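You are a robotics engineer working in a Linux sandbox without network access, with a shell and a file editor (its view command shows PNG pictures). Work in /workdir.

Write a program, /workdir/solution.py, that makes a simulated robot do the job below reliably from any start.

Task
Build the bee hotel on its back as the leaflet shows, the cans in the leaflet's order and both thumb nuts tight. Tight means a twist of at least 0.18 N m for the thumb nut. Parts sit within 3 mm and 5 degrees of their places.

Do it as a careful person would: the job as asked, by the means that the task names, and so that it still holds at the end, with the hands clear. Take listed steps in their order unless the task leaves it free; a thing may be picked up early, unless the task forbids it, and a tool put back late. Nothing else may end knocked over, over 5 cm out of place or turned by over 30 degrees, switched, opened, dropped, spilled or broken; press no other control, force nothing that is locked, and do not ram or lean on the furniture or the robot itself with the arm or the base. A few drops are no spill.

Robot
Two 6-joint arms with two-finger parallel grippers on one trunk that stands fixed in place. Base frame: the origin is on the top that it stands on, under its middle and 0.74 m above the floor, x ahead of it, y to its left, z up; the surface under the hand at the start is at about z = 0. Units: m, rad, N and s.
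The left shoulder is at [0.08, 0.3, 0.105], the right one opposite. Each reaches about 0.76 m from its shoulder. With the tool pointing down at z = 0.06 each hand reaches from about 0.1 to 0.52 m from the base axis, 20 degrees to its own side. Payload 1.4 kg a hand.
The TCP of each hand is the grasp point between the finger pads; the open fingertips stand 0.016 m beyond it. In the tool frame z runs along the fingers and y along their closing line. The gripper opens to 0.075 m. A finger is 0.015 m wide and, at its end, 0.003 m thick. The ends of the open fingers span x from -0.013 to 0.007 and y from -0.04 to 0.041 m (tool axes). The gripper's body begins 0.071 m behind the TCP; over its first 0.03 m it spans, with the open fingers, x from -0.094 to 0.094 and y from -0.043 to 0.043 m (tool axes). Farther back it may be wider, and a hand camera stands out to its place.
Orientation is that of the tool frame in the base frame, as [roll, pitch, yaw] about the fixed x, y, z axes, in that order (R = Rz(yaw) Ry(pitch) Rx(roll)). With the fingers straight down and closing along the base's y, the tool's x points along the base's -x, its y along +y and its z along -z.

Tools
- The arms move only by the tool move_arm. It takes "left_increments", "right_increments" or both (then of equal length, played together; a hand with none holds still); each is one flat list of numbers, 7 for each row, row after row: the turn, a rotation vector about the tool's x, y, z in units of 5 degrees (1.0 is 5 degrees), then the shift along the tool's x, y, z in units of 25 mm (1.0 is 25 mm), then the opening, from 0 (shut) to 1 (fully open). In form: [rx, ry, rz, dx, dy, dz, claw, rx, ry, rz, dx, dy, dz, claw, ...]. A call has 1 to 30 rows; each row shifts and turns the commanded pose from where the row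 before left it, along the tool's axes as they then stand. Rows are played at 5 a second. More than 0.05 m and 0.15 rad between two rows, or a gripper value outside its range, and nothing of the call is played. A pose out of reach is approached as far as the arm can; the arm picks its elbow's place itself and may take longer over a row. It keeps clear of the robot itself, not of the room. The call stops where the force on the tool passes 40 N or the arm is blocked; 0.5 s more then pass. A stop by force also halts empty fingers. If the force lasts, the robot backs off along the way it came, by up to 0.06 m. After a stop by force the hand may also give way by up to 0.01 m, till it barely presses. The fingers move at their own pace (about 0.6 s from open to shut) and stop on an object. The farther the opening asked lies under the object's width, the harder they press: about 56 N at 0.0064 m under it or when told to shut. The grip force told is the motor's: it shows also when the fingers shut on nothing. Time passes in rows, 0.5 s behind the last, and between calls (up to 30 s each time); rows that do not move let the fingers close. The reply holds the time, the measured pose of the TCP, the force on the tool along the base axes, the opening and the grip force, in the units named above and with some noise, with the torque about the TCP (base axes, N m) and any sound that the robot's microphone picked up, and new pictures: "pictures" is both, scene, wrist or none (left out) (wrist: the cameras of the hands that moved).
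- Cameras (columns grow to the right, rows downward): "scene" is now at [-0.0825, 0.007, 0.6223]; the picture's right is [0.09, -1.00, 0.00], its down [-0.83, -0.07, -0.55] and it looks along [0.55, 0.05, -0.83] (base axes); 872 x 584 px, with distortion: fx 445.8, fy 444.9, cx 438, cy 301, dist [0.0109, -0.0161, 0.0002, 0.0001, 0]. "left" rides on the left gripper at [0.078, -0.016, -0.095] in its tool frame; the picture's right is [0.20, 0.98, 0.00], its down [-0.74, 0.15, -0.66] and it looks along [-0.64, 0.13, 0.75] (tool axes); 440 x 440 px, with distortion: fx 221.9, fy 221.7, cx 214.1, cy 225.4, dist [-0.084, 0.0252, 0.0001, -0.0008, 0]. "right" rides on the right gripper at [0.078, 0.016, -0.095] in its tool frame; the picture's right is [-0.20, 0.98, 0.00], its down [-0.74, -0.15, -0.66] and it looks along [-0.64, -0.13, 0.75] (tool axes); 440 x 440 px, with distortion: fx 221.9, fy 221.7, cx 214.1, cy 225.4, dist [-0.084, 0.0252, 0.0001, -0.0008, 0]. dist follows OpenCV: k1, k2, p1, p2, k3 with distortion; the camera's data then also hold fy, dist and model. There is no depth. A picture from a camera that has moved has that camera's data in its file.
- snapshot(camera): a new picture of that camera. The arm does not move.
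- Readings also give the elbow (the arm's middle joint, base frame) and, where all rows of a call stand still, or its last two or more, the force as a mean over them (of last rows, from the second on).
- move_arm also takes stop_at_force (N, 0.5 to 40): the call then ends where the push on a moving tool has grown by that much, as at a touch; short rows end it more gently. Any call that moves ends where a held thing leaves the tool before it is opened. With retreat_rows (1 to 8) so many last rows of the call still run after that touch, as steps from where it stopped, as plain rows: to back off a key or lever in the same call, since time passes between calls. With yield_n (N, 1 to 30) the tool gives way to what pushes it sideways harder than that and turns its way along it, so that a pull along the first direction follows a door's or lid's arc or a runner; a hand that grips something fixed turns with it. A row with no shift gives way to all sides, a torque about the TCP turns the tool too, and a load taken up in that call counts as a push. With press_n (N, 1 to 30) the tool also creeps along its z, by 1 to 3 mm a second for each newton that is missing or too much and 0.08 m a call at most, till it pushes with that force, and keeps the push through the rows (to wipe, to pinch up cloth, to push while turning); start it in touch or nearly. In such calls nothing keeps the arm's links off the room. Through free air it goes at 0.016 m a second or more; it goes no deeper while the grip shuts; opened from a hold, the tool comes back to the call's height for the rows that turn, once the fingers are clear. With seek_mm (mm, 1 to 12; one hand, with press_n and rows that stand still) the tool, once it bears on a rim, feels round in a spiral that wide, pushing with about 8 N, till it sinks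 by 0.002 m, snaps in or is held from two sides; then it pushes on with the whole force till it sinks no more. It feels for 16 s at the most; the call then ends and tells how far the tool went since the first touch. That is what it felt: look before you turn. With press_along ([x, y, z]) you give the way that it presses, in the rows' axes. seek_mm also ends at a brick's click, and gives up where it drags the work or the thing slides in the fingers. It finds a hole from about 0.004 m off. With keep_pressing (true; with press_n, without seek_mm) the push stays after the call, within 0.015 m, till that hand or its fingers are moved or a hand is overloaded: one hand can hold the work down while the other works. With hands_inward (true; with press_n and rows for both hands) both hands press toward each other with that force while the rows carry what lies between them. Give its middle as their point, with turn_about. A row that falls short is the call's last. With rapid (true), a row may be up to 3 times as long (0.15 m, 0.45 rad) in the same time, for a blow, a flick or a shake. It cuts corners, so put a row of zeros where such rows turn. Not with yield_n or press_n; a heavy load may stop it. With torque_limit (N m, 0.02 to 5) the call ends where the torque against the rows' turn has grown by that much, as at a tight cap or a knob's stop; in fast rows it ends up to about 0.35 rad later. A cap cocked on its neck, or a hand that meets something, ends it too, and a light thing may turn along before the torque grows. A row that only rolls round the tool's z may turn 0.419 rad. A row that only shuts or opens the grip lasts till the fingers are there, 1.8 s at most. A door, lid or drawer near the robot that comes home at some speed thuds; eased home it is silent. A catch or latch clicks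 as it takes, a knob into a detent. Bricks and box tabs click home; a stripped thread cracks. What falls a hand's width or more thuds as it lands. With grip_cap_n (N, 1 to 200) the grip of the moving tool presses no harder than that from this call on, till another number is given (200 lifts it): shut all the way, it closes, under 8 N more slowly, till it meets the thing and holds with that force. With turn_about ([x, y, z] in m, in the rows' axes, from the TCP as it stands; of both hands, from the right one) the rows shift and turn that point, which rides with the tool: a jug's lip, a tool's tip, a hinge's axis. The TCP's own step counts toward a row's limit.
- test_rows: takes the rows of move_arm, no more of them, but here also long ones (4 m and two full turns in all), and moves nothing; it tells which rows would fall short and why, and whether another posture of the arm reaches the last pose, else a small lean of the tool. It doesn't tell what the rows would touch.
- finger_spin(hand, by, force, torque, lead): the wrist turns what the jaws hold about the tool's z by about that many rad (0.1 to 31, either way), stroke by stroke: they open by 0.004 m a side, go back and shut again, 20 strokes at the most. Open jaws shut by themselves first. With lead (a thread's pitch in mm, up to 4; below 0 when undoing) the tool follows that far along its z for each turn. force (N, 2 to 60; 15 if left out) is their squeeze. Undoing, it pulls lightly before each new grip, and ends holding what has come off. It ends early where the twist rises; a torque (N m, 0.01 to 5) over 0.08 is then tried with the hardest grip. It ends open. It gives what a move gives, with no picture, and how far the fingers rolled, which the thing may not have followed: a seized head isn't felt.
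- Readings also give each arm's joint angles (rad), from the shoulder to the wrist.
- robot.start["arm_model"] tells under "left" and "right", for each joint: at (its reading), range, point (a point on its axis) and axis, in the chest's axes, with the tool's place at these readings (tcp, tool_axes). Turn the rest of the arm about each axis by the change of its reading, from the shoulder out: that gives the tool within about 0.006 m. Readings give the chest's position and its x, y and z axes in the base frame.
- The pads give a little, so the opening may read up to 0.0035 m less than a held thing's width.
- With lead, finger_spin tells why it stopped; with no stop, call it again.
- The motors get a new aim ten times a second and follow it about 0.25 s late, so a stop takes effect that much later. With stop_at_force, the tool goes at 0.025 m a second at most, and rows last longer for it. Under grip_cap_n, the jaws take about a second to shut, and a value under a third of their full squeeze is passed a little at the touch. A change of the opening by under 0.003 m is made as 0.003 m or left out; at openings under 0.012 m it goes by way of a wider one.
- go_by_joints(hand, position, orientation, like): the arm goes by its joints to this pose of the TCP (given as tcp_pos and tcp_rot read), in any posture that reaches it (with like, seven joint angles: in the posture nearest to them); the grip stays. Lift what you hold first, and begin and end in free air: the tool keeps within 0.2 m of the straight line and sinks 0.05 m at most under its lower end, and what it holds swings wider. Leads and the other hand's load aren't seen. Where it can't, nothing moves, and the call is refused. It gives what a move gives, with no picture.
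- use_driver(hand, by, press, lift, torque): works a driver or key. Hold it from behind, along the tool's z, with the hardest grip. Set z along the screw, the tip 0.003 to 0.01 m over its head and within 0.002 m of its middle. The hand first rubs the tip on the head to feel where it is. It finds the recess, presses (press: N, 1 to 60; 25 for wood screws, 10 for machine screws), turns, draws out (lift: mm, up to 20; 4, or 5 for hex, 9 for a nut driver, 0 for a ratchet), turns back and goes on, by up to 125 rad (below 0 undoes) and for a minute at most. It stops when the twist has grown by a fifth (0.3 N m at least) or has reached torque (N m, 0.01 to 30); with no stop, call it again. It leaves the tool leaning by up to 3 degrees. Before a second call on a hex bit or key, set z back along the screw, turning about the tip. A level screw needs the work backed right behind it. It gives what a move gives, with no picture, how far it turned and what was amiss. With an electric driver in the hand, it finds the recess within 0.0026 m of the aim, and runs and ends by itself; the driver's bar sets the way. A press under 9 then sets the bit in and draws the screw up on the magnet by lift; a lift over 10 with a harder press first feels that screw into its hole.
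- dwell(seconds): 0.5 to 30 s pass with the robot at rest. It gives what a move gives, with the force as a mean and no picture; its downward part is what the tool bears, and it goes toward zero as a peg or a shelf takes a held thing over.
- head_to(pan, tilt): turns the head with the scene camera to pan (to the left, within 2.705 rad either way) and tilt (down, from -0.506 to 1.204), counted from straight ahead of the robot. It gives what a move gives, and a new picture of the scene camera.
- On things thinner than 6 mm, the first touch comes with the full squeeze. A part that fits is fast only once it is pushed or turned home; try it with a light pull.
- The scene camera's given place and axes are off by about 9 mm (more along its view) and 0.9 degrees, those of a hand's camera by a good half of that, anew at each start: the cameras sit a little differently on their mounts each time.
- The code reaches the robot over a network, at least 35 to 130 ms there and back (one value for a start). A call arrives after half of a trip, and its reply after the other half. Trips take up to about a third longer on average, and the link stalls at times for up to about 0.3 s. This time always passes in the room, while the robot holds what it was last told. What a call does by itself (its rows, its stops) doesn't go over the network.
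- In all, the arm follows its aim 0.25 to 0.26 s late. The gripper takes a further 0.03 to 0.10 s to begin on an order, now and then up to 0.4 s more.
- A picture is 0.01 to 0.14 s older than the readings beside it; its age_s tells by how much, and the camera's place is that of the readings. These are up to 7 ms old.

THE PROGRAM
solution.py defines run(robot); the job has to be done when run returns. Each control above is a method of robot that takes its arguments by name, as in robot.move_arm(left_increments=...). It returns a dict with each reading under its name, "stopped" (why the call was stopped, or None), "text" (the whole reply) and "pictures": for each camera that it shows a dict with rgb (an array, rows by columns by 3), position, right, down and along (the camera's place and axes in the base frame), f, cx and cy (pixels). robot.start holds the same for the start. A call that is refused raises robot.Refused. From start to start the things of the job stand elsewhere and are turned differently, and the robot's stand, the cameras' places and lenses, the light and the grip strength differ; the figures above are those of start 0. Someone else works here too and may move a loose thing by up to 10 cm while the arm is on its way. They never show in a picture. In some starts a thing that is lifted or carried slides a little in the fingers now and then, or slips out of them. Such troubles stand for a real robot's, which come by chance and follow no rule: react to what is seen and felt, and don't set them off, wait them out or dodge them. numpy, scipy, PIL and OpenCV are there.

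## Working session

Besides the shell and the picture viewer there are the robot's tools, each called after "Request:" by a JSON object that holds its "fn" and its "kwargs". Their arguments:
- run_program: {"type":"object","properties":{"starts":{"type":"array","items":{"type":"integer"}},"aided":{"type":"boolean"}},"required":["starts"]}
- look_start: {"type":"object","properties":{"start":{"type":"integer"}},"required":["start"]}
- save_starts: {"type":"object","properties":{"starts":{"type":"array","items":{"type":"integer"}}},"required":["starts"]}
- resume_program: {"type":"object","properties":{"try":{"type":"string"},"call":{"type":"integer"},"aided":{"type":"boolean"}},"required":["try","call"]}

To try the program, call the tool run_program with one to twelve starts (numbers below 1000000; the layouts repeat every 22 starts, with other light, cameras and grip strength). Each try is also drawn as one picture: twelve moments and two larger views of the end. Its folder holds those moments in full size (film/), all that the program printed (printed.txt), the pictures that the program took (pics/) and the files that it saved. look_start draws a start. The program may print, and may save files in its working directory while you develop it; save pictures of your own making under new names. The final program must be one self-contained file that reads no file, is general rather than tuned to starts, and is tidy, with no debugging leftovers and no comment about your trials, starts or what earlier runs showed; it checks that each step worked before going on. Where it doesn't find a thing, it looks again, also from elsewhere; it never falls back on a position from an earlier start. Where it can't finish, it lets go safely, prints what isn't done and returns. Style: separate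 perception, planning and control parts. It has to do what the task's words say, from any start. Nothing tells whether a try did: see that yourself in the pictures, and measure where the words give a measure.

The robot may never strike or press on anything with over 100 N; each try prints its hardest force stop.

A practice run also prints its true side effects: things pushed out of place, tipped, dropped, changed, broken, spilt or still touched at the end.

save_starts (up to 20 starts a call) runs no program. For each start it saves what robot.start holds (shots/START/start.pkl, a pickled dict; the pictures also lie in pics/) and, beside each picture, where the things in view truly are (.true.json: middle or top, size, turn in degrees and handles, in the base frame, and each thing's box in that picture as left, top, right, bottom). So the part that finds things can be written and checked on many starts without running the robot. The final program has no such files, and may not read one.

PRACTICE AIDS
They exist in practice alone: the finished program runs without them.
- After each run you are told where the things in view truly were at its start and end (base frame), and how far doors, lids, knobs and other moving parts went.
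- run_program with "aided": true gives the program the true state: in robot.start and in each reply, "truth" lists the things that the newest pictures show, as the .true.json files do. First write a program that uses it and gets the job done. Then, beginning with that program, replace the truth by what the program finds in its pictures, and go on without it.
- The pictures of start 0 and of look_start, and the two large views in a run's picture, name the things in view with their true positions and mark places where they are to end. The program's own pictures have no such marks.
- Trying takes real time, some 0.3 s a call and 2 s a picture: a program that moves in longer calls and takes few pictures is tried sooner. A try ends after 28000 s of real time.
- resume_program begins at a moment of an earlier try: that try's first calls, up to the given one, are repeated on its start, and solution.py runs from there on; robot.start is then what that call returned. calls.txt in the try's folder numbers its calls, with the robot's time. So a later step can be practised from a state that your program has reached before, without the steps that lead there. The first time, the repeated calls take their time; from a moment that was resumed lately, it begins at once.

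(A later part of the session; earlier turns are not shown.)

```bash
cd /workdir; cat src/g_scene.py src/i_control.py
```

```text
# ======================================================================================
# Perception: the things on the table, kept up to date from every picture
# ======================================================================================

TABLE_AREA = (-20, 650, -750, 850)
PICTURE_FLOOR = spread(0.06, 0.15)


def read_pose(reply, hand):
    rotation = Rotation.from_euler("xyz", reply[f"{hand}_tcp_rot"]).as_matrix()
    return pose_of(rotation, np.array(reply[f"{hand}_tcp_pos"]) * 1000)


class Thing(Node):
    def __init__(self, belief, kind, parent, local, covariance):
        super().__init__(belief, parent, local, covariance)
        self.kind, self.fitted = kind, False

    def top(self):
        return apply(self.pose(), self.kind.height * UP)

    def at_pinch(self, covariance):
        """A held thing's covariance, from one that is given at the fingertips in the tool's axes."""
        slopes = adjoint(inverse(self.local) @ pose_of(None, 10 * UP))
        return slopes @ covariance @ slopes.T

    def leeway(self):
        """The covariance of a small, unnoticed move: in the fingers, in its seat or over the table."""
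        if isinstance(self.parent, Tool):
            return self.at_pinch(spread((0.3, 3, 0.3), (1.5, 0.3, 2)))
        if self.parent:
            return spread((1.5, 1.5, 0.7 if self.kind.period else 0.01), (1, 1, 2.5))
        return spread((0.01, 0.01, 2 if self.kind.period else 0.01), (4, 4, 0.01))

    def root(self):
        """What stands on the table and carries this thing."""
        return self.parent.root() if isinstance(self.parent, Thing) else self

    def sunk(self):
        """How deep it stands in its holder."""
        return max(0.0, self.parent.top()[2] - self.pose()[2, 3]) if isinstance(self.parent, Thing) else 0.0

    def rides_on(self, other):
        return self.parent is other or (isinstance(self.parent, Thing) and self.parent.rides_on(other))


@dataclass
class Sighting:
    kind: Kind
    colour: float
    fit: Fit
    pose: np.ndarray    # in the base frame

    @property
    def merit(self):
        """By how much it passes the limits for its kind."""
        colour, edges = self.colour - self.kind.least[0], self.fit.score - self.kind.least[1]
        return min(colour + edges, 0.1 + 2 * min(colour, edges))


class World:
    """All that the robot believes about itself and the things."""

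    def __init__(self, start):
        self.belief = belief = Belief()
        trunk = Node(belief, None, pose_of(turn([0, -1.1 * DEG, 0]), -2.7 * UP), spread((0.4, 0.7, 0.01), (0.05, 0.05, 3)))
        self.head = Node(belief, None, View("scene", start["pictures"]["scene"]).read_pose, spread(0.05, 0.3))
        self.head_angles = start["head pan, tilt"]
        self.cameras = {"scene": Node(belief, self.head, np.eye(4), spread(0.7, 7))}
        self.tools, self.links, self.tints, self.things = {}, {}, {}, []
        for hand in HANDS:
            tool = Tool(belief, Linkage(start, hand), Node(belief, trunk, np.eye(4), spread(0.1, 3)))
            mount = inverse(read_pose(start, hand)) @ View(hand, start["pictures"][hand]).read_pose
            self.tools[hand], self.links[hand] = tool, arm_solids(tool.linkage)
            self.cameras[hand] = Node(belief, tool, mount, spread(0.4, 4.5))

    def take(self, reply):
        """Takes in the readings of a reply, and gives its pictures."""
        for hand, tool in self.tools.items():
            if f"{hand}_tcp_pos" in reply:
                tool.follow(read_pose(reply, hand), reply[f"{hand}_gripper_width"] * 1000)
        views = {camera: View(camera, picture) for camera, picture in (reply.get("pictures") or {}).items()}
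        if "scene" in views and np.abs(views["scene"].read_pose - self.head.local)[:3, :3].max() > 0.02:
            self.head.put(None, views["scene"].read_pose, spread(0.08, 0.5))
        return views

    def all_of(self, kind):
        return [thing for thing in self.things if thing.kind is kind]

    def one(self, kind):
        return next(iter(self.all_of(kind)), None)

    def missing(self):
        return [kind for kind in ON_THE_TABLE if len(self.all_of(kind)) < kind.count]

    def blockers(self, camera, without=()):
        """What may hide a thing from a camera: (solid, its pose in the camera's axes, margin)."""
        to_camera = inverse(self.cameras[camera].pose())
        blockers = [(solid, to_camera, 3) for solid in FIXTURES]
        for hand, tool in self.tools.items():
            gripper, pose = gripper_solids(round(tool.opening)), to_camera @ tool.pose()
            if hand == camera:
                blockers += [(solid, pose, 1.2) for solid in gripper[:-1]]
            else:
                frames = to_camera @ tool.root.pose() @ tool.linkage.frames(tool.joints())
                blockers += [(solid, pose, 8) for solid in gripper]
                blockers += [(solid, frames[link], 8) for link, solid in self.links[hand]]
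        for thing in self.things:
            if thing not in without:
                pose = to_camera @ thing.pose()
                blockers += [(solid, pose, -0.2) for solid in thing.kind.shape.solids]
        return blockers

    def fuse(self, origin, node, fit, floor=PICTURE_FLOOR):
        expected, slopes = self.belief.relative(origin, node)
        self.belief.fuse(slopes, floor, fit.information, fit.information @ twist_between(expected, fit.pose) + fit.pull)

    def constrain(self, origin, node, pose, covariance):
        """Takes in what is known without a picture about the pose of node in origin's axes."""
        information = np.linalg.inv(covariance)
        self.fuse(origin, node, Fit(pose, information, np.zeros(6), 1.0, 0.0, 0), np.zeros((6, 6)))

    def grasp(self, hand, part):
        """The fingers have shut on a part: it rides with the tool now, square between them."""
        tool = self.tools[hand]
        part.attach(tool)
        tool.held = part
        self.belief.loosen(part.span, part.at_pinch(spread((1.2, 1.0, 2.0 if part.kind.period else 0.01), (0.6, 1.5, 0.4))))
        grip = inverse(part.local)
        across = unit(grip[:3, 1] * (1, 1, 0))
        x, y, heading = min(part.kind.holds, key=lambda hold: np.linalg.norm(hold[:2] - grip[:2, 3]))
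        if part.kind.period:
            face = np.array([-math.sin(heading), math.cos(heading), 0])
            across = face * np.sign(face @ across)
        squared = turn(np.cross(grip[:3, 1], across)) @ grip[:3, :3]
        grip = pose_of(squared, grip[:3, 3] - across * (across @ (grip[:3, 3] - (x, y, 0))))
        slopes = adjoint(inverse(grip))
        information = slopes.T @ np.diag(1 / np.array([0.5 * DEG, 1e3, 0.3 * DEG if part.kind.period else 1e3, 1e3, 0.5, 1e3]) ** 2) @ slopes
        self.fuse(tool, part, Fit(inverse(grip), information, np.zeros(6), 1.0, 0.0, 0))

    def release(self, hand, owner):
        tool = self.tools[hand]
        part, tool.held = tool.held, None
        part.attach(owner)
        self.belief.loosen(part.span, spread((0.7, 0.7, 0.5 if part.kind.period else 0.01), (0.8, 0.8, 1.5)))

    def lose(self, hand):
        """The held part has fallen, nobody knows where; gives its kind."""
        tool = self.tools[hand]
        part, tool.held = tool.held, None
        self.things.remove(part)
        return part.kind

    def sink(self, nut, depth):
        """A nut has been turned, and should have gone so far down its stud."""
        nut.local = shifted(nut.local, -depth * UP)
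        self.belief.loosen(nut.span, spread(0.01, (0.01, 0.01, 0.1 + 0.5 * depth)))

    def settle(self, part, local=None):
        """A part stands flat in its seat, or else on the table."""
        if local is None:
            local = level_pose(*part.local[:2, 3], 0, yaw_of(part.local))
            self.constrain(None, part, local, spread((0.05, 0.05, 100), (100, 100, 0.15)))
        else:
            self.constrain(part.parent, part, local, spread((0.3, 0.3, 0.6 if part.kind.period else 100), (1.0, 1.0, 0.3)))

    def touch(self, part, owner, point, height):
        """A point of a held part has met something at this height in its owner's axes."""
        self.belief.loosen(part.span, 0.5 * part.leeway())
        pose, slopes = self.belief.relative(owner, part)
        slope = np.r_[np.cross(point, pose[2, :3]), pose[2, :3]] / 0.7
        miss = (height - apply(pose, point)[2]) / 0.7
        self.belief.fuse(slopes, np.zeros((6, 6)), np.outer(slope, slope), slope * miss)

    def see_fingers(self, view):
        """Learns from its fingers where a hand's camera sits."""
        camera, tool = self.cameras[view.camera], self.tools[view.camera]
        expected, slopes = self.belief.relative(camera, tool)
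        floor = spread(0.15, 0.8)
        fit = best_fit(view, finger_shape(view.camera, tool.opening), expected, self.belief.doubt(slopes) + floor, [])
        note("fingers", view, fit)  #dev
        if fit and fit.score > 0.6 and fit.surprise < 30:
            self.fuse(camera, tool, fit, floor)

    def see(self, view, thing, leeways=(1,)):
        """Fits a thing near where it is believed, with more and more leeway if need be. None if it is out of sight."""
        camera, shape = self.cameras[view.camera], thing.kind.shape
        expected, slopes = self.belief.relative(camera, thing)
        prior, blockers = self.belief.doubt(slopes) + PICTURE_FLOOR, self.blockers(view.camera, [thing])
        fit, granted = best_fit(view, shape, expected, prior, blockers), 0
        if fit is None:
            return None
        note(thing, view, fit, expected)  #dev
        least = min(0.85 * thing.kind.least[1], 0.47)
        for leeway in leeways:
            if fit.count >= 30 and (fit.score < 0.62 or fit.surprise > 20):
                looser = best_fit(view, shape, expected, prior + leeway ** 2 * thing.leeway(), blockers, 30)
                note(thing, view, looser, expected, "loose", leeway)  #dev
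                gain = -0.01 if fit.surprise > 25 else 0.1 + 0.02 * leeway
                if looser and looser.score > max(least + 0.08, fit.score + gain):
                    fit, granted = looser, leeway
        if fit.score < least or fit.surprise > 40:
            return False if fit.count >= 30 else None
        self.belief.loosen(thing.span, granted ** 2 * thing.leeway())
        self.fuse(camera, thing, fit)
        return True

    def see_all(self, view, without=()):
        """Refines every thing on the table that shows well; gives those that should show and do not."""
        eye = self.cameras[view.camera].pose()[:3, 3]
        near = [thing for thing in self.things if thing.parent is None and thing not in without
                and (view.camera == "scene" or np.linalg.norm(thing.top() - eye) < 420)]
        return [thing for thing in sorted(near, key=lambda thing: ON_THE_TABLE.index(thing.kind)
                                          if thing.kind in ON_THE_TABLE else 99)
                if self.see(view, thing) is False]

    def whole_shape(self, kind, thing=None):
        """The shape with what stands in it: now, or at first if the thing is yet to be found."""
        if thing:
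            riders = [(other.kind.shape, inverse(thing.pose()) @ other.pose()) for other in self.things if other.rides_on(thing)]
        else:
            riders = [(part.shape, pose_of(None, place)) for part, place in kind.contents]
        return kind.shape.with_contents(riders) if riders else kind.shape

    def sightings(self, view, kind, thing=None, area=TABLE_AREA):
        """Where a kind of thing seems to stand in a view, best first, leaving out places that are taken."""
        own = [other for other in self.things if thing and (other is thing or other.rides_on(thing))]
        blockers, shape = self.blockers(view.camera, own), self.whole_shape(kind, thing)
        camera, slopes = self.cameras[view.camera].placed()
        search, found = Search(view, camera, blockers), []
        if view.table_tint is None:
            tint = search.table_tint()
            view.table_tint = self.tints[view.camera] = self.tints.get(view.camera) if tint is None else np.float32(tint)
        if view.table_tint is None:
            return found
        yaws = (-0.6, 0.6) if kind is LEAFLET else (0, kind.period)
        lateral = spread((0.3, 1, 3), (10, 10, 2)) if kind is LEAFLET else spread((0.3, 0.3, 3 if kind.period else 0.01), (4, 4, 0.5))
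        for colour, pose in search.candidates(shape, np.eye(4), yaws, area, kind.count + 3):
            if colour > 0.7 * kind.least[0] and self.is_free(shape, pose, own):
                expected = inverse(camera) @ pose
                prior = lateral + self.belief.doubt(adjoint(inverse(expected)) @ slopes) * np.outer(*[[1, 1, 0, 0, 0, 1]] * 2)
                fit = best_fit(view, shape, expected, prior, blockers)
                if fit:
                    found.append(Sighting(kind, colour, fit, camera @ fit.pose))
        note("sightings", view, kind, found)  #dev
        return sorted(found, key=lambda sighting: -sighting.merit)

    def is_free(self, shape, pose, without=()):
        """Whether a shape at this pose keeps out of the other things."""
        cores = apply(pose, [solid.centre for solid in shape.solids]) * (1, 1, 0) + 5 * UP
        others = [(solid, np.eye(4)) for solid in FIXTURES[:2]]
        others += [(solid, thing.pose()) for thing in self.things if thing not in without and thing.kind is not LEAFLET
                   for solid in thing.kind.shape.solids]
        return all(solid.distance(apply(inverse(place), cores)).min() > 6 for solid, place in others)

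    def adopt(self, view, sighting, thing=None):
        """Enters a sighting as a new thing, or as the new place of a known one."""
        kind, pose = sighting.kind, level_pose(*sighting.pose[:2, 3], 0, yaw_of(sighting.pose))
        doubt = spread((0.05, 0.05, 10 if kind.period else 0.01), (30, 30, 0.15))
        if kind is LEAFLET:
            doubt += spread((0, 1, 0), (0, 0, 2))
        if thing:
            thing.put(None, pose, doubt)
        else:
            thing = Thing(self.belief, kind, None, pose, doubt)
            self.things += [thing] + [Thing(self.belief, part, thing, pose_of(None, place), spread(0.4, 0.4))
                                      for part, place in kind.contents]
        note("adopt", view, thing, sighting)  #dev
        self.fuse(self.cameras[view.camera], thing, sighting.fit, spread(0.5, 1.5))
        return thing

    def discover(self, view, least_merit):
        """Adds the missing things that a view shows well enough."""
        for kind in self.missing():
            for sighting in self.sightings(view, kind):
                if (sighting.merit > least_merit and len(self.all_of(kind)) < kind.count
                        and self.is_free(kind.shape, sighting.pose)):
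                    self.adopt(view, sighting)

    def find_again(self, view, thing, reach):
        """Searches round the place where a thing has last been."""
        x, y = thing.pose()[:2, 3]
        found = self.sightings(view, thing.kind, thing, (x - reach, x + reach, y - reach, y + reach))
        if found and found[0].merit > 0:
            self.adopt(view, found[0], thing)
        return bool(found and found[0].merit > 0)

    def can_order(self, view):
        """The cans' colours from left to right as the leaflet draws them, if this view shows that."""
        search = Search(view, self.cameras[view.camera].pose(), self.blockers(view.camera, [self.one(LEAFLET)]))
        for area in ((75, 138, 18, 52), (130, 185, 106, 142)):
            places = grid(*area, 1.0).reshape(-1, 2)
            pixels, visible = search.visible(apply(self.one(LEAFLET).pose(), on_leaflet(places)))
            red, green, blue = np.log(sample(view.image, pixels) + 6).T
            marks = {"red": red - np.maximum(green, blue), "yellow": np.minimum(red, green) - blue, "blue": blue - red}
            if visible.all():
                middles = {}
                for colour, mark in marks.items():
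                    best = np.argsort(-mark)[:25]
                    middles[colour] = np.median(places[best, 0])
                order = sorted(middles, key=lambda colour: -middles[colour])
                gaps = -np.diff([middles[colour] for colour in order])
                note("order", view, middles)  #dev
                if gaps.min() > 8 and gaps.max() < 22:
                    return order
        return None


# ======================================================================================
# Control: moving the soft arms to where they are truly wanted
# ======================================================================================

class Link:
    """Passes calls to the robot, and their replies to the world."""

    def __init__(self, robot, world):
        self.robot, self.world = robot, world

    def call(self, name, **arguments):
        reply = getattr(self.robot, name)(**arguments)
        note("call", name, arguments, reply)  #dev
        return reply, self.world.take(reply)

    def picture(self, camera):
        return self.call("snapshot", camera=camera)[1][camera]

    def turn_head(self, pan, tilt):
        self.call("head_to", pan=pan, tilt=tilt)
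        return self.picture("scene")


class Arm:
    """One arm. Its joints stick within a band round their command, so each command leads by that band."""

    FRICTION = np.array([0.31, 0.32, 0.66, 0.38, 0.44, 0.31]) * DEG
    RUBBING = np.array([0, 0.06, 0, 0, 0, 0]) * DEG                 # more friction per N m
    GIVE = np.array([0.2, 0.17, 0.23, 0.21, 0.24, 0.13]) * DEG      # steps this small need only part of the lead
    DROOP = np.array([0, 0.07, 0.14, 0.04, 0, 0]) * DEG
    SOFTNESS = np.array([0, 0.5, 0.5, 2, 2, 0]) * DEG               # per N m of a load

    def __init__(self, link, hand, start):
        self.link, self.hand, self.tool = link, hand, link.world.tools[hand]
        self.command, self.opening = read_pose(start, hand), FULL_OPENING
        self.bias, self.touching = np.zeros(6), False

    def commands_for(self, path):
        """The joint commands that bring the arm through true joint postures, and the readings to expect."""
        tool, readings = self.tool, path - self.tool.error(path)
        steps, lag = np.diff(np.vstack([tool.reading, readings]), axis=0), tool.lag
        for reading, step in zip(readings, steps):
            lag = np.clip(lag - 2 * step, -tool.BACKLASH, tool.BACKLASH)
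            reading += tool.lag - lag
        steps = np.diff(np.vstack([tool.reading, readings]), axis=0)
        lead = (self.FRICTION + self.RUBBING * np.abs(tool.torques(path))) * np.tanh(steps / self.GIVE)
        commands = readings + lead + self.bias - self.DROOP - self.SOFTNESS * tool.torques(path, 0.0)
        return np.clip(commands, tool.linkage.low + 0.003, tool.linkage.high - 0.003), readings

    def learn(self, wanted):
        """Shifts later commands by some of what the last one fell short."""
        short = wanted - self.tool.reading
        gain = np.interp(np.abs(short), (0.3 * DEG, 0.8 * DEG), (0.08, 0.5))
        self.bias = np.clip(0.95 * self.bias + gain * short, -0.7 * DEG, 0.7 * DEG)

    def send(self, poses, **options):
        """Plays rows through commanded poses of the tool; gives the last reply."""
        rows = []
        for pose in poses:
            parts = math.ceil(max(1e-9, *np.linalg.norm(twist_between(self.command, pose).reshape(2, 3), axis=1) / (0.14, 45)))
            for left in range(parts, 0, -1):
                step = twist_between(self.command, pose) / left
                rows.append([*(step[:3] / (5 * DEG)), *(step[3:] / 25), self.opening / FULL_OPENING])
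                self.command = twisted(self.command, step)
        for first in range(0, len(rows), 30):
            flat = [float(value) for row in rows[first:first + 30] for value in row]
            reply = self.link.call("move_arm", **{f"{self.hand}_increments": flat}, **options)[0]
            if reply["stopped"] or any("out of reach" in key for key in reply):
                self.command = read_pose(reply, self.hand)
                break
        return reply

    def follow(self, path):
        """Goes through true joint postures, one a row."""
        commands, readings = self.commands_for(np.array(path))
        start = self.tool.reading  #dev
        reply = self.send(self.tool.linkage.forward(commands))
        note("follow", self, readings[-1] - start, readings[-1] - self.tool.reading)  #dev
        return reply

    def travel(self, postures):
        """Moves the joints from posture to posture, easing in and out of each."""
        path, here = [], self.tool.joints()
        for posture in postures:
            length = np.abs((posture - here) * (420, 350, 300, 220, 220, 200)).max()
            if length > 0.01:
                shares = np.linspace(0, 1, 2 + int(length / 32 + math.sqrt(length / 30)))[1:]
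                path += [here + (posture - here) * (0.5 * share + 0.5 * share ** 2 * (3 - 2 * share)) for share in shares]
            here = posture
        return self.follow(path or [here])

    def line(self, goal, step=8.0):
        """Moves the tool along a straight line to a true pose."""
        here = self.tool.pose()
        twist = twist_between(here, goal)
        count = math.ceil(max(np.linalg.norm(twist[3:]) / step, np.linalg.norm(twist[:3]) / 0.08, 1e-9))
        poses = np.array([twisted(here, twist * (index + 1) / count) for index in range(count)])
        return self.follow(self.tool.joints_for(poses)[0])

    def nudge(self, goal, free=True):
        """A short step to a true pose. It goes by the joints, which is the most exact way."""
        (command,), (reading,) = self.commands_for(self.tool.joints_for(goal[None])[0])
        pose = self.tool.linkage.forward(command)
        start = self.tool.reading  #dev
        try:
            reply = self.link.call("go_by_joints", hand=self.hand, position=(pose[:3, 3] / 1000).tolist(),
                                   orientation=Rotation.from_matrix(pose[:3, :3]).as_euler("xyz").tolist(),
                                   like=np.insert(command, 2, 0).tolist())[0]
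            self.command = read_pose(reply, self.hand) if reply["stopped"] else pose
        except self.link.robot.Refused as refusal:
            note("refused", str(refusal))  #dev
            reply = self.send([pose])
        short = self.tool.pose()[2, 3] - goal[2, 3]
        self.touching = reply[f"{self.hand}_contact_force"][2] + 9.81 * self.tool.load() > 4 and short > 0.8
        if free and not self.touching and not reply["stopped"]:
            self.learn(reading)
        note("follow", self, reading - start, reading - self.tool.reading)  #dev
        return reply

    def miss(self, goal, points):
        """How far the worst of some points of the tool lies sideways from where it should be, and how far above."""
        offsets = apply(self.tool.pose(), points) - apply(goal, points)
        return np.linalg.norm(offsets[:, :2], axis=1).max(), offsets[:, 2].mean()

    def settle(self, goal, points, tolerance, tries=4):
        """Nudges until the points lie within tolerance sideways or the tool touches; gives whether that came about."""
        for _ in range(tries):
            self.nudge(goal)
            sideways, upward = self.miss(goal, points)
            note("settle", self, sideways, upward)  #dev
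            if self.touching or (sideways < tolerance and abs(upward) < 1.2 + tolerance):
                return True
        return False

    def set_fingers(self, opening, **options):
        self.opening = opening
        return self.send([self.command] * 2, **options)
```

```bash
cd /workdir; cat src/h_plan.py
```

```text
# ======================================================================================
# Planning: room round the things, grips and routes
# ======================================================================================

class Stuck(Exception):
    """The job cannot go on."""


class Setback(Exception):
    """A step has failed, and has to be planned afresh."""


def skin(solids, pitch):
    """Points about a pitch apart all over the faces of some solids."""
    points = [solid.corners for solid in solids]
    for solid in solids:
        for triangle in solid.corners[ConvexHull(solid.corners).simplices]:
            count = math.ceil(1.5 * np.ptp(triangle, axis=0).max() / pitch) + 1
            shares = np.array([(i, j, count - i - j) for i in range(count + 1) for j in range(count + 1 - i)])
            points.append(shares @ triangle / count)
    points = np.vstack(points)
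    first = np.unique(np.round(points / pitch), axis=0, return_index=True)[1]
    return points[np.union1d(first, np.arange(sum(len(solid.corners) for solid in solids)))]


@functools.lru_cache(maxsize=None)
def gripper_skin(opening):
    """Points on the fingertips, and on the rest of the hand that faces the work."""
    solids = gripper_solids(opening)
    body = np.vstack([skin(solids[2:4], 13), skin(solids[4:], 18)])
    return skin(solids[:2], 6), body[body[:, 2] > -125]


@functools.lru_cache(maxsize=None)
def thing_skin(kind):
    points = skin(kind.shape.solids, float(np.clip(np.ptp(kind.shape.corners(), axis=0).max() / 12, 6, 9)))
    return points[points[:, 2] < 0.3 * kind.height + 6]


class Room:
    """The heights of all that stands on the table, each grown sideways by several margins."""

    MARGINS = np.array([0, 1, 2, 3, 5, 8, 12, 18])
    CORNER, SIZE = np.array([-150, -800]), np.array([900, 1600])

    def __init__(self, world, without=()):
        heights = np.zeros(self.SIZE, np.uint8)
        placed = [(solid, np.eye(4)) for solid in FIXTURES]
        placed += [(solid, thing.pose()) for thing in world.things
                   if thing not in without and not isinstance(thing.parent, Tool) for solid in thing.kind.shape.solids]
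        for solid, pose in placed:
            self.raise_to(heights, solid, pose)
        layers = [heights]
        for step in np.diff(self.MARGINS):
            layers.append(cv2.dilate(layers[-1], cv2.getStructuringElement(cv2.MORPH_ELLIPSE, (2 * step + 1,) * 2)))
        self.layers = np.stack(layers, -1).reshape(-1, len(layers))

    def raise_to(self, heights, solid, pose):
        corners = apply(pose, solid.corners)
        cells = np.clip(np.round(corners[:, :2] - self.CORNER), 0, self.SIZE - 1).astype(np.int32)
        low, high = cells.min(0), cells.max(0) + 1
        mask = np.zeros(high - low, np.uint8)
        cv2.fillConvexPoly(mask, cv2.convexHull(np.ascontiguousarray((cells - low)[:, ::-1])), 1)
        x, y = np.ogrid[low[0]:high[0], low[1]:high[1]]
        top = np.full(mask.shape, min(corners[:, 2].max(), 255))
        for a, b, c, d in solid.planes @ inverse(pose):
            if c > 0.3:
                top = np.minimum(top, -(a * (x + self.CORNER[0]) + b * (y + self.CORNER[1]) + d) / c)
        window = heights[low[0]:high[0], low[1]:high[1]]
        np.maximum(window, (np.maximum(top, 0) + 0.5).astype(np.uint8) * mask, out=window)

    def around(self, poses, points, upward=1.0):
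        """For each pose, the margin that its points keep; upward scales the margin from below. -1 if they touch."""
        points = (points @ np.swapaxes(poses[..., :3, :3], -1, -2) + poses[..., None, :3, 3]).astype(np.float32)
        cells = np.clip(points[..., :2] - (self.CORNER - 0.5), 0, self.SIZE - 1).astype(np.int32)
        heights = self.layers[cells[..., 0] * self.SIZE[1] + cells[..., 1]]
        kept = ((points[..., 2:] - heights).min(-2) >= upward * self.MARGINS).sum(-1)
        return np.r_[-1, self.MARGINS][kept]

    def headroom(self, kind, pose, margin):
        """How far a part has to rise from a pose until it has this margin all round."""
        rises = np.arange(0, 130, 2.0)
        poses = np.array([shifted(pose, (rise + 1) * UP) for rise in rises])
        return rises[np.argmax(self.around(poses, thing_skin(kind), 0.0) >= margin)]

    def for_hand(self, poses, opening, upward=1.0):
        tips, body = gripper_skin(round(opening))
        return self.around(poses, tips, upward), self.around(poses, body)


def hand_pose(place, heading, pitch):
    """The fingers point down, leaning by pitch towards the heading, which the camera faces too."""
    return pose_of(turn([0, 0, heading]) @ turn([0, -pitch, 0]) @ np.diag([-1.0, 1, -1]), place)


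def grip_on(kind, hold, pitch):
    """The tool in a thing's axes, with the fingertips as deep as its kind takes."""
    x, y, heading = hold
    pinch = 5.0 if kind.depth < 13 else 7.0
    height = kind.height - kind.depth + pinch * math.cos(pitch) + 7.5 * abs(math.sin(pitch))
    return hand_pose((x, y, height), heading, pitch) @ pose_of(None, (pinch - FINGERTIP) * UP)


def approach_opening(kind):
    return min(FULL_OPENING, kind.width + 12)


def pads_on(kind):
    """Where the fingers meet a part, in the tool's axes."""
    return np.array([(0, -kind.width / 2, 10), (0, kind.width / 2, 10)])


def release_opening(kind):
    return kind.width + 5.5


@dataclass(eq=False)
class Seat:
    """Where a part belongs, and how far it goes down from the rim to get there. No owner means the table."""
    owner: Thing
    local: np.ndarray
    depth: float = 0.0
    part: Thing = None
    tight: bool = False

    def pose(self):
        return self.owner.pose() @ self.local if self.owner else self.local


@dataclass(eq=False)
class Move:
    hand: str
    grip: np.ndarray    # the tool in the part's axes
    cost: float
    part: Thing = None
    seat: Seat = None


class Planner:
    PITCHES = np.array([-24, -12, 0, 6, 12, 18, 24, 30, 35]) * DEG
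    SPARE = 0.025       # the least distance of a joint from its limits
    FAIR = 6.0          # a move that costs more is worth a change of grip

    def __init__(self, world):
        self.world, self.failed = world, []

    def costs(self, room, hand, poses, opening, rise):
        """What it costs to work with the tool at each pose and to leave it straight up; infinite where it cannot."""
        tool, costs = self.world.tools[hand], np.full(poses.shape[:-2], np.inf)
        levels, spare = tool.joints_for(np.stack([poses, level_pose(0, 0, rise) @ poses]))
        joints, spare = levels[0], spare.min(0)
        reached = spare > self.SPARE
        if reached.any():
            tips, body = room.for_hand(poses[reached], opening, 0.0)
            crowding = np.interp(tips, (0, 1, 3, 5), (12, 5, 1, 0)) + np.interp(body, (3, 8, 12, 18), (8, 2, 0.5, 0))
            costs[reached] = np.where((tips < 0) | (body < 3), np.inf, crowding) + np.interp(
                spare[reached], (self.SPARE, 0.06, 0.12), (3, 0.7, 0)) + 0.15 * joints[reached, 5] ** 2
            gaps = np.minimum(*(self.elbow_room(hand, level[reached]) for level in levels))
            costs[reached] += np.where(gaps < -2, np.inf, np.interp(gaps, (-2, 6, 15, 25), (10, 4, 1.2, 0)))
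        return costs

    def elbow_room(self, hand, joints):
        """For each posture, how far the gripper stays from where the robot would stop it to spare its own body."""
        own, other = (self.world.tools[arm].linkage for arm in (hand, other_hand(hand)))
        tools, pivots = own.forward(joints), own.hinges(joints)[0]
        points = guard_points(hand) @ tools[:, :3, :3].transpose(0, 2, 1) + tools[:, None, :3, 3]
        zones = [*BODY_ZONES, (pivots[:, None, 1], pivots[:, None, 2], 64),
                 (*other.hinges(self.parked(other_hand(hand)))[0][1:3], 88)]
        return np.min([distance_to_segment(points, start, end).min(1) - radius for start, end, radius in zones], 0)

    def grips(self, kind):
        """All grips, by hold and pitch, and then by the turns that leave the part the same."""
        grips = np.array([grip_on(kind, hold, pitch) for hold in kind.holds for pitch in self.PITCHES])
        return kind.turns() @ grips[:, None]

    def pick_costs(self, room, kind, pose, sunk=0.0):
        """For each hand, the cost of each grip."""
        return {hand: self.costs(room, hand, pose @ self.grips(kind), approach_opening(kind), max(sunk + 8, 22))
                for hand in HANDS}

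    def place_costs(self, room, kind, seat):
        rise = room.headroom(kind, seat.pose(), 4) + 6
        poses = shifted(seat.pose(), 1.5 * UP) @ self.grips(kind)
        return {hand: self.with_twist(kind, self.costs(room, hand, poses, release_opening(kind), rise)) for hand in HANDS}

    @staticmethod
    def with_twist(kind, costs):
        """The costs by turn, for a part that has to be turned on clockwise from there."""
        return np.max([np.roll(costs, steps, -1) for steps in range(round(kind.twist / TURN_STEP) + 1)], 0)

    def distrust(self, part, hand):
        """An extra cost for the grips that are like one that has failed on this part."""
        grips, costs = self.grips(part.kind), 0.0
        for move in self.failed:
            if move.part is part and move.hand == hand:
                cosines = ((grips[..., :3, :3] * move.grip[:3, :3]).sum((-1, -2)) - 1) / 2
                costs = costs + 0.5 + 4 * np.exp(8 * (cosines - 1))
        return costs

    def best_move(self, kind, picks, places):
        """The hand and the grip that suit both ends of a move best."""
        leaning = np.tile((self.PITCHES / (20 * DEG)) ** 2, len(kind.holds))
        totals = np.array([picks[hand] + (places[hand].min(1) + leaning)[:, None] for hand in HANDS])
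        hand, *grip = np.unravel_index(totals.argmin(), totals.shape)
        return Move(HANDS[hand], self.grips(kind)[tuple(grip)], totals.min())

    def table_seats(self, room, kind):
        """Free places between the arms, where a part can change hands."""
        yaws = np.arange(0, kind.period - 0.1, 30 * DEG) if kind.period else [0.0]
        poses = level_poses([(*place, yaw) for place in grid(110, 410, -220, 260, 20).reshape(-1, 2) for yaw in yaws])
        kept = room.around(level_pose(0, 0, 1) @ poses, thing_skin(kind), 0.0)
        free = np.random.default_rng(0).permutation(np.flatnonzero(kept >= 18))
        return [Seat(None, poses[index]) for index in free[:120]]

    def onward(self, room, kind, stop, places):
        """The cost of taking a part from a stop on the table to its seat."""
        return self.best_move(kind, self.pick_costs(room, kind, stop.pose()), places).cost

    def next_move(self, parts, seats):
        """Shares the parts out among the seats, and gives the next move: straight there, or by way of the table."""
        kind, room = parts[0].kind, Room(self.world)
        picks = [{hand: costs + self.distrust(part, hand)
                  for hand, costs in self.pick_costs(room, kind, part.pose(), part.sunk()).items()} for part in parts]
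        places = [self.place_costs(room, kind, seat) for seat in seats]
        moves = [[self.best_move(kind, pick, place) for place in places] for pick in picks]
        costs = np.array([[min(move.cost, 30) for move in row] for row in moves])
        pairs = sorted(zip(*linear_sum_assignment(costs ** 2)), key=lambda pair: (costs[pair] > self.FAIR, -costs[pair]))
        for i, j in pairs:
            best = replace(moves[i][j], part=parts[i], seat=seats[j])
            if best.cost > self.FAIR:
                for stop in self.table_seats(Room(self.world, [parts[i]]), kind):
                    first = self.best_move(kind, picks[i], self.pick_costs(room, kind, stop.pose()))
                    if first.cost + 3 < best.cost:
                        cost = first.cost + 3 + self.onward(room, kind, stop, places[j])
                        best = replace(first, cost=cost, part=parts[i], seat=stop) if cost < best.cost else best
            if best.cost < np.inf:
                return best
        raise Setback(f"no hand can bring the {kind.name} to its place")

    def stop_for(self, hand, seat):
        """A place on the table for the held part, from which it can go on to its seat."""
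        room, kind = Room(self.world), self.world.tools[hand].held.kind
        places, stops = self.place_costs(room, kind, seat), self.table_seats(room, kind)
        costs = [self.turn_at(room, hand, stop)[1] + min(self.onward(room, kind, stop, places), 50) for stop in stops]
        if min(costs, default=np.inf) == np.inf:
            raise Stuck(f"there is no place to put the {kind.name} down")
        return stops[np.argmin(costs)]

    def turn_at(self, room, hand, seat):
        """The turn of the held part in its seat that suits the hand best."""
        part = self.world.tools[hand].held
        turns = part.kind.turns()
        poses = shifted(seat.pose(), 4 * UP) @ turns @ inverse(part.local)
        costs = self.costs(room, hand, poses, release_opening(part.kind) - 2, room.headroom(part.kind, seat.pose(), 4) + 1)
        costs = self.with_twist(part.kind, costs)
        return turns[costs.argmin()], costs.min()

    def sweep(self, nut):
        """The best way to turn a nut: a hand, its grip, and the headings at which a stroke begins and ends."""
        room, best, least = Room(self.world, [nut]), None, np.inf
        poses = level_pose(*nut.pose()[:2, 3], WALL + ROOF_THICKNESS) @ self.grips(NUT)
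        for hand in HANDS:
            costs = self.costs(room, hand, poses, approach_opening(NUT), THREAD + 18)
            for steps in range(2, 13):
                totals = (np.max([np.roll(costs, step, -1) for step in range(steps + 1)], 0)
                          + (self.PITCHES[:, None] / (20 * DEG)) ** 2 + 24 / steps)
                pitch, first = np.unravel_index(totals.argmin(), totals.shape)
                if totals.min() < least:
                    grip = grip_on(NUT, NUT.holds[0], self.PITCHES[pitch])
                    best, least = (hand, grip, first * TURN_STEP, (first - steps) * TURN_STEP), totals.min()
        if best is None:
            raise Stuck("no hand can turn the thumb nut")
        return best

    def reachable(self, hand, pose, pivot):
        """Joints for a pose, leaned outwards about a point of the tool as little as the arm needs; None if that fails."""
        tool, point = self.world.tools[hand], apply(pose, pivot)
        axis = np.cross(unit((pose[:3, 3] - tool.linkage.base) * (1, 1, 0)), UP)
        leaned = np.tile(pose, (31, 1, 1))
        leaned[:, :3, :3] = Rotation.from_rotvec(np.outer(np.arange(31) * 1.5 * DEG, axis)).as_matrix() @ pose[:3, :3]
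        leaned[:, :3, 3] = point - leaned[:, :3, :3] @ pivot
        joints, spare = tool.joints_for(leaned)
        return joints[np.argmax(spare > 0.02)] if (spare > 0.02).any() else None

    def lowest_point(self, hand):
        """The middle of the held part's foot, or of the fingertips, in the tool's axes."""
        part = self.world.tools[hand].held
        return part.local[:3, 3] if part else FINGERTIP * UP

    def leg_cost(self, room, hand, start, end):
        """The length of a straight move of the joints, plus a toll wherever it comes close to something."""
        tool = self.world.tools[hand]
        length = np.abs((end - start) * (420, 350, 300, 200, 150, 90)).max()
        postures = np.linspace(start, end, 2 + int(length / 6))
        poses = tool.pose_at(postures)
        kept = np.min([*room.for_hand(poses, tool.opening), self.elbow_room(hand, postures) + 3], 0)
        if tool.held:
            kept = np.minimum(kept, room.around(poses @ tool.held.local, thing_skin(tool.held.kind)))
        return length + np.interp(kept, (-1, 0, 3, 8, 12, 18), (3000, 500, 120, 30, 8, 0)).sum()

    def route(self, room, hand, goal):
        """Joint postures that lead from where the arm is to the goal, round and over the things."""
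        tool, pivot = self.world.tools[hand], self.lowest_point(hand)

        def detours(joints):
            pose = tool.pose_at(joints)
            inward = unit((tool.linkage.base - pose[:3, 3]) * (1, 1, 0))
            room_inward = max(0.0, np.linalg.norm((tool.linkage.base - pose[:3, 3])[:2]) - 230)
            moves = [(up, min(back, room_inward)) for up, back in ((25, 0), (50, 0), (80, 0), (115, 0), (50, 50), (90, 70), (130, 140))]
            vias = [self.reachable(hand, shifted(pose, up * UP + back * inward), pivot) for up, back in moves]
            return [(0.0, joints)] + [(self.leg_cost(room, hand, joints, via), via) for via in vias if via is not None]

        start, best, least = tool.joints(), None, np.inf
        if self.leg_cost(room, hand, start, goal) < 60:
            return [goal]
        pairs = sorted(itertools.product(detours(start), detours(goal)), key=lambda pair: pair[0][0] + pair[1][0])
        for (first_cost, first), (last_cost, last) in pairs:
            if first_cost + last_cost + 300 * abs(first[0] - last[0]) < least:
                cost = first_cost + last_cost + self.leg_cost(room, hand, first, last)
                if cost < least:
                    best, least = [first, last, goal], cost
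        note("route", hand, least)  #dev
        return best

    def parked(self, hand):
        """A posture that is out of the other arm's way and out of the scene camera's view."""
        linkage, heading = self.world.tools[hand].linkage, (65 if hand == "left" else -65) * DEG
        place = linkage.base + (230 * math.cos(heading), 230 * math.sin(heading), 175)
        return linkage.solve(hand_pose(place, heading, 0))[0]

    def viewpoint(self, room, hand, point, roll=0.0, distance=130.0):
        """Joints from which the hand's camera sees a point beyond the fingertips, with the wrist rolled; None if none."""
        tool = self.world.tools[hand]
        heading = math.atan2(*(point - tool.linkage.base)[1::-1])
        options = list(itertools.product((0, 12, 24, 36), (-60, -25, 10, -110), (1.0, 1.3, 0.8), (0, -0.4, 0.4)))
        poses = np.array([pose_of(turn([0, 0, heading]) @ turn([0, -lean * DEG, 0]), point)
                          @ hand_pose((0, 0, 0), roll + extra, 0) @ pose_of(None, (-ahead, 0, -distance * scale))
                          for lean, ahead, scale, extra in options])
        joints, spare = tool.joints_for(poses)
        kept = np.min([*room.for_hand(level_pose(0, 0, -15) @ poses, tool.opening), self.elbow_room(hand, joints)], 0)
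        good = (spare > 0.04) & (kept >= 18)
        return joints[good.argmax()] if good.any() else None
```

```bash
cd /workdir; cat src/j_skills.py
```

```text
# ======================================================================================
# Control: looking, picking, placing and screwing
# ======================================================================================

class Hands:
    """The skills from which the job is put together."""

    def __init__(self, robot):
        self.world = World(robot.start)
        note("world", self.world)  #dev
        self.link = Link(robot, self.world)
        self.planner = Planner(self.world)
        self.arms = {hand: Arm(self.link, hand, robot.start) for hand in HANDS}
        self.dice = np.random.default_rng(0)

    def holder(self):
        return next((hand for hand in HANDS if self.world.tools[hand].held), None)

    def check(self, hand, reply):
        """Raises a setback if the held part has gone, or the hand has met something."""
        tool = self.world.tools[hand]
        if tool.held and tool.opening < 0.7 * tool.held.kind.width - 1:
            raise Setback(f"the {self.world.lose(hand).name} has slipped out")
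        if reply["stopped"]:
            raise Setback(f"the {hand} hand was stopped: {reply['stopped']}")

    def go(self, hand, goal):
        self.check(hand, self.arms[hand].travel(self.planner.route(Room(self.world), hand, goal)))

    def park(self, hand):
        goal = self.planner.parked(hand)
        if np.abs(goal - self.world.tools[hand].joints()).max() > 0.1:
            self.go(hand, goal)

    def rise(self, hand, height):
        """Lifts the hand straight up, leaning it only where the arm is too short."""
        arm, pivot = self.arms[hand], self.planner.lowest_point(hand)
        start = arm.tool.pose()
        steps = np.linspace(0, height, 2 + int(height / 10))[1:]
        path = [self.planner.reachable(hand, shifted(start, step * UP), pivot) for step in steps]
        arm.touching = False
        return arm.follow([joints for joints in path if joints is not None] or [arm.tool.joints()])

    def approach(self, hand, pose, opening=None):
        self.park(other_hand(hand))
        goal = self.planner.reachable(hand, pose, self.planner.lowest_point(hand))
        if goal is None:
            raise Setback(f"the {hand} hand cannot get there")
        if opening is not None and abs(opening - self.arms[hand].opening) > 1:
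            self.arms[hand].set_fingers(opening)
        self.go(hand, goal)

    def visit(self, hand, point, roll=0.0):
        """Brings a hand's camera over a place; gives whether that hand can get there."""
        goal = self.planner.viewpoint(Room(self.world), hand, np.asarray(point, float), roll)
        if goal is not None:
            self.park(other_hand(hand))
            self.go(hand, goal)
        return goal is not None

    def look(self, hand, things=(), leeways=(1, 3)):
        """Takes a picture with a hand. Gives, for each of the things, whether it is where it is believed."""
        view = self.link.picture(hand)
        things = list(dict.fromkeys(things))
        self.world.see_all(view, things)
        return [self.world.see(view, thing, leeways) for thing in things]

    def glance(self):
        """Checks the table with the head camera, and finds what has been moved."""
        view = self.link.picture("scene")
        for thing in self.world.see_all(view):
            if thing.kind is not LEAFLET:
                self.world.find_again(view, thing, 130)

    def look_for(self, hand, thing):
        """Searches round the place where a thing has been, with the hand's camera and then with the head's."""
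        if not any(self.world.find_again(self.link.picture(camera), thing, 130) for camera in (hand, "scene")):
            self.park(hand)
            self.world.find_again(self.link.picture("scene"), thing, 200)
        raise Setback(f"the {thing.kind.name} has moved")

    def straddle(self, hand, part, grip):
        """Brings the open fingers down on both sides of a part."""
        arm, kind = self.arms[hand], part.kind
        tips, opening = pads_on(kind), approach_opening(kind)

        def above(height):
            return shifted(part.pose() @ grip, height * UP)

        def look():
            seen = self.look(hand, [part.root(), part])
            note("pick", kind.name, hand, seen, part.pose(), "pitch", (math.pi - lean_of(grip)) / DEG)  #dev
            if not any(seen):
                self.look_for(hand, part.root())

        self.approach(hand, above(kind.depth + 25), opening)
        look()
        if self.planner.costs(Room(self.world), hand, above(2.5)[None], opening - 2, 8)[0] == np.inf:
            raise Setback(f"there is no room round the {kind.name}")
        arm.settle(above(kind.depth + 6), tips, 0.15 * (opening - kind.width))
        look()
        self.check(hand, arm.line(above(4)))
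        arm.settle(above(0), tips, 1.2, 3)
        if arm.miss(above(0), tips)[1] > 0.35 * kind.depth:
            raise Setback(f"the fingers do not get down beside the {kind.name}")

    def pinch(self, hand, kind, force=FULL_GRIP):
        arm = self.arms[hand]
        arm.set_fingers(0, grip_cap_n=force)
        note("width", arm.tool.opening)  #dev
        if not -4 < arm.tool.opening - kind.width < 2:
            arm.set_fingers(approach_opening(kind))
            raise Setback(f"the fingers have missed the {kind.name}")

    def pick(self, hand, part, grip):
        self.straddle(hand, part, grip)
        self.pinch(hand, part.kind)
        sunk = part.sunk()
        self.world.grasp(hand, part)
        self.check(hand, self.rise(hand, sunk + 14))
        seen = self.look(hand, [part])
        note("held", seen, inverse(part.local))  #dev


class Placing:
    """Brings the part that a hand holds into a seat."""

    def __init__(self, hands, hand, seat):
        self.hands, self.world, self.hand, self.seat = hands, hands.world, hand, seat
        self.arm = hands.arms[hand]
        self.part, room = self.arm.tool.held, Room(self.world)
        self.kind = self.part.kind
        self.twist = hands.planner.turn_at(room, hand, seat)[0]
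        self.clear = max(room.headroom(self.kind, seat.pose(), 6), seat.depth)
        self.anchors = [seat.owner.root(), seat.owner] if seat.owner else []
        self.offset = np.eye(4)

    def above(self, height, yaw=0.0):
        """The tool's pose that holds the part so high over its seat."""
        return self.seat.pose() @ self.offset @ level_pose(0, 0, height, yaw) @ self.twist @ inverse(self.part.local)

    def heights(self):
        """Of the corners of the part's foot, over its seat."""
        return apply(inverse(self.seat.pose()) @ self.part.pose(), self.kind.foot)[:, 2]

    def aim(self, height, tolerance, tries=3):
        return self.arm.settle(self.above(height), apply(self.part.local, self.kind.foot), tolerance, tries)

    def step_to(self, height, yaw=0.0):
        self.hands.check(self.hand, self.arm.nudge(self.above(height, yaw), free=False))

    def look(self):
        self.world.belief.loosen(self.part.span, 0.004 * self.part.leeway())
        *seen, _ = self.hands.look(self.hand, [*self.anchors, self.part])
        if False in seen and True not in seen:
            self.hands.rise(self.hand, max(5, self.clear + 15 - self.heights().min()))
            self.hands.look_for(self.hand, self.anchors[0])

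    def arrive(self):
        note("place", self.kind.name, self.seat.pose(), "clear", self.clear)  #dev
        self.hands.approach(self.hand, self.above(self.clear + 16))
        self.look()
        if self.hands.planner.turn_at(Room(self.world), self.hand, self.seat)[1] == np.inf:
            raise Setback(f"the {self.kind.name} does not go in with this grip")
        self.aim(self.clear + 10, 1.5, 4)
        if self.clear > self.seat.depth + 4 and not self.arm.touching:
            self.look()
            self.hands.check(self.hand, self.arm.line(self.above(self.seat.depth + 10)))

    def line_up(self):
        """Holds the part just over the rim."""
        for _ in range(2):
            self.look()
            if self.aim(self.seat.depth + 3.5, 0.3 + 0.35 * self.kind.lead_in):
                break

    def lower(self):
        """Goes down in steps for as long as the part slides in; gives whether it has got home."""
        rim = aim = self.seat.depth
        for step in (4.5, 5.5, 10, 11, 11, 11, 5, 5):
            height = self.heights().max()
            inside = height < rim - 4
            if not rim or height < 3.5 or height - aim > (10 if inside else 6.5) or (self.arm.touching and not inside):
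                break
            aim = max(aim - step, min(0, aim - 3))
            self.step_to(aim)
            if self.kind.period and step < 5:
                self.look()
            note("  enter", self.arm.miss(self.above(0), apply(self.part.local, self.kind.foot))[0], self.heights().max() - aim)  #dev
        return self.heights().max() < 6

    def back_out(self):
        """Lifts the part off whatever stopped it, and learns from the height at which that was."""
        heights, rim = self.heights(), self.seat.depth
        note("  blocked", heights.min() - rim, heights.max() - rim)  #dev
        if self.seat.owner and self.arm.touching and 1 < heights.min() - rim < 9:
            self.world.touch(self.part, self.seat.owner, self.kind.foot[heights.argmin()], self.seat.local[2, 3] + rim)
        self.hands.check(self.hand, self.hands.rise(self.hand, max(4, rim + 8 - self.heights().min())))

    def insert(self):
        for attempt in range(10):
            scatter = self.hands.dice.normal(size=3) * self.kind.lead_in * min(0.2 * attempt, 0.8)
            self.offset = level_pose(*scatter[:2], 0, scatter[2] / 100)
            self.line_up()
            if self.lower():
                return
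            self.back_out()
        raise Setback(f"the {self.kind.name} does not go in")

    def set_down(self):
        """Goes on down till the seat bears the part."""
        for push in (2, 4.5, 7):
            if not self.arm.touching:
                self.step_to(-push)
        note("  down", self.heights().min(), self.heights().max())  #dev

    def let_go(self):
        self.arm.nudge(shifted(self.arm.tool.pose(), 0.3 * UP), free=False)
        self.arm.set_fingers(release_opening(self.kind))
        self.world.release(self.hand, self.seat.owner)
        if not self.seat.owner:
            self.world.settle(self.part)
        self.hands.check(self.hand, self.hands.rise(self.hand, self.kind.depth + 18))

    def sits_right(self):
        seen = self.hands.look(self.hand, [*self.anchors, self.part])
        note("placed", seen, twist_between(self.seat.pose() @ self.twist, self.part.pose()) / np.r_[DEG, DEG, DEG, 1, 1, 1])  #dev
        offsets = apply(self.part.pose(), self.kind.foot) - apply(self.seat.pose() @ self.twist, self.kind.foot)
        return seen[-1] is not False and np.abs(offsets).max() < (3.0 if self.kind.period else 5.0)

    def verify(self):
        """Looks at the part in its seat; if that leaves a doubt, again from two other sides."""
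        for roll in (None, 0.9, -0.9):
            if roll:
                self.world.belief.loosen(self.part.span, self.part.leeway())
                self.hands.visit(self.hand, self.part.top(), roll)
            if self.sits_right() or not self.seat.owner:
                break
        else:
            raise Setback(f"the {self.kind.name} does not sit right")
        if self.seat.owner:
            self.world.settle(self.part, self.seat.local @ self.twist)
            self.seat.part, self.part.fitted = self.part, True

    def run(self):
        self.arrive()
        self.insert()
        self.set_down()
        self.let_go()
        self.verify()


class Threading(Placing):
    """Sets a nut on its stud and turns it till the thread has caught."""

    def lower(self):
        for aim in (0, -2.5, -4.5):
            if not self.arm.touching:
                self.step_to(aim)
        height, twist = self.heights().max(), self.kind.twist
        note("  nut on", height, self.arm.miss(self.above(0), apply(self.part.local, self.kind.foot))[0])  #dev
        if not -3 < height < THREAD_MOUTH + 1.5:
            return False
        turning = np.array([self.above(height - 3, -twist * share) for share in np.linspace(0.2, 1, 5)])
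        self.hands.check(self.hand, self.arm.follow(self.arm.tool.joints_for(turning)[0]))
        height = self.heights().max()
        self.step_to(height + 6.5, -twist)
        note("  nut pull", height, self.heights().max() - height)  #dev
        if self.heights().max() > height + 2.5:
            return False
        self.twist = level_pose(0, 0, 0, -twist) @ self.twist
        return True

    def set_down(self):
        self.step_to(self.heights().max() - 1)


class Screwing:
    """Runs a nut that has caught its thread down the stud, stroke by stroke, and tightens it."""

    LIGHT_GRIP = 11         # N; the fingers slip before they can overtighten
    AIMED_TORQUE = 0.45     # N m as read, well beyond what the wrist's friction and the reading's scatter add
    LEAST_TORQUE = 0.33     # N m as read, enough where the hardest grip slips

    def __init__(self, hands, seat):
        self.hands, self.world, self.seat, self.nut = hands, hands.world, seat, seat.part
        self.hand, self.grip, self.first, self.last = hands.planner.sweep(self.nut)
        self.arm, self.heading = hands.arms[self.hand], self.first
        note("nut sweep", self.hand, (math.pi - lean_of(self.grip)) / DEG, (self.first - self.last) / DEG)  #dev

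    def pose(self, heading):
        return level_pose(*self.nut.pose()[:3, 3], heading) @ self.grip

    def height(self):
        """Of the nut over the roof."""
        return self.nut.local[2, 3] - WALL - ROOF_THICKNESS

    def swing(self, heading):
        """Turns the hand about the stud; gives the twist that the wrist feels then."""
        headings = np.linspace(self.heading, heading, 2 + int(abs(heading - self.heading) / 0.13))[1:]
        reply = self.arm.follow(self.arm.tool.joints_for(np.array([self.pose(each) for each in headings]))[0])
        self.hands.check(self.hand, reply)
        self.heading, fingers = heading, self.arm.tool.pose()[:3, 2]
        return np.dot(reply[f"{self.hand}_torque"], fingers) / fingers[2]

    def take_hold(self, force):
        """Goes back to where a stroke begins, and grips the nut there."""
        if self.heading != self.first:
            self.arm.set_fingers(approach_opening(NUT) - 2)
            self.swing(self.first)
            if not any(self.hands.look(self.hand, [self.nut.root(), self.nut], (1,))):
                raise Setback("the thumb nut is not where it was")
            self.arm.settle(self.pose(self.first), pads_on(NUT), 1.0, 2)
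        self.hands.pinch(self.hand, NUT, force)

    def run_down(self):
        turns = (self.height() + 0.6) / THREAD_PITCH
        for _ in range(math.ceil(turns * 2 * math.pi / (self.first - self.last))):
            self.take_hold(self.LIGHT_GRIP)
            torque = self.swing(self.last)
            sunk = THREAD_PITCH * (self.first - self.last) / (2 * math.pi)
            self.world.sink(self.nut, min(sunk, max(self.height(), 0)))
            note("  nut stroke", self.height(), torque)  #dev

    def tighten(self):
        """Turns on in small steps with the hardest grip; gives whether the twist has risen far enough."""
        torques = [0.0]
        for _ in range(math.ceil(3 * math.pi / (self.first - self.last))):
            self.take_hold(FULL_GRIP)
            while self.heading > self.last:
                torques.append(self.swing(max(self.last, self.heading - (2.5 if torques[-1] > 0.17 else 8) * DEG)))
                note("  nut torque", torques[-1])  #dev
                if torques[-1] > self.AIMED_TORQUE or sum(torque > self.LEAST_TORQUE for torque in torques) > 7:
                    return True
        return False

    def run(self):
        hands = self.hands
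        try:
            hands.straddle(self.hand, self.nut, inverse(self.nut.pose()) @ self.pose(self.first))
            self.run_down()
            tight = self.tighten()
        finally:
            self.arm.set_fingers(approach_opening(NUT) - 2, grip_cap_n=FULL_GRIP)
        hands.check(self.hand, hands.rise(self.hand, 30))
        self.world.belief.loosen(self.nut.span, spread(0.01, (0.01, 0.01, 1.5)))
        hands.look(self.hand, [self.nut.root(), self.nut])
        note("nut done", tight, self.height())  #dev
        if not tight or self.height() > 3.0:
            raise Setback("the thumb nut is not tight on the roof")
        self.seat.tight = True
```

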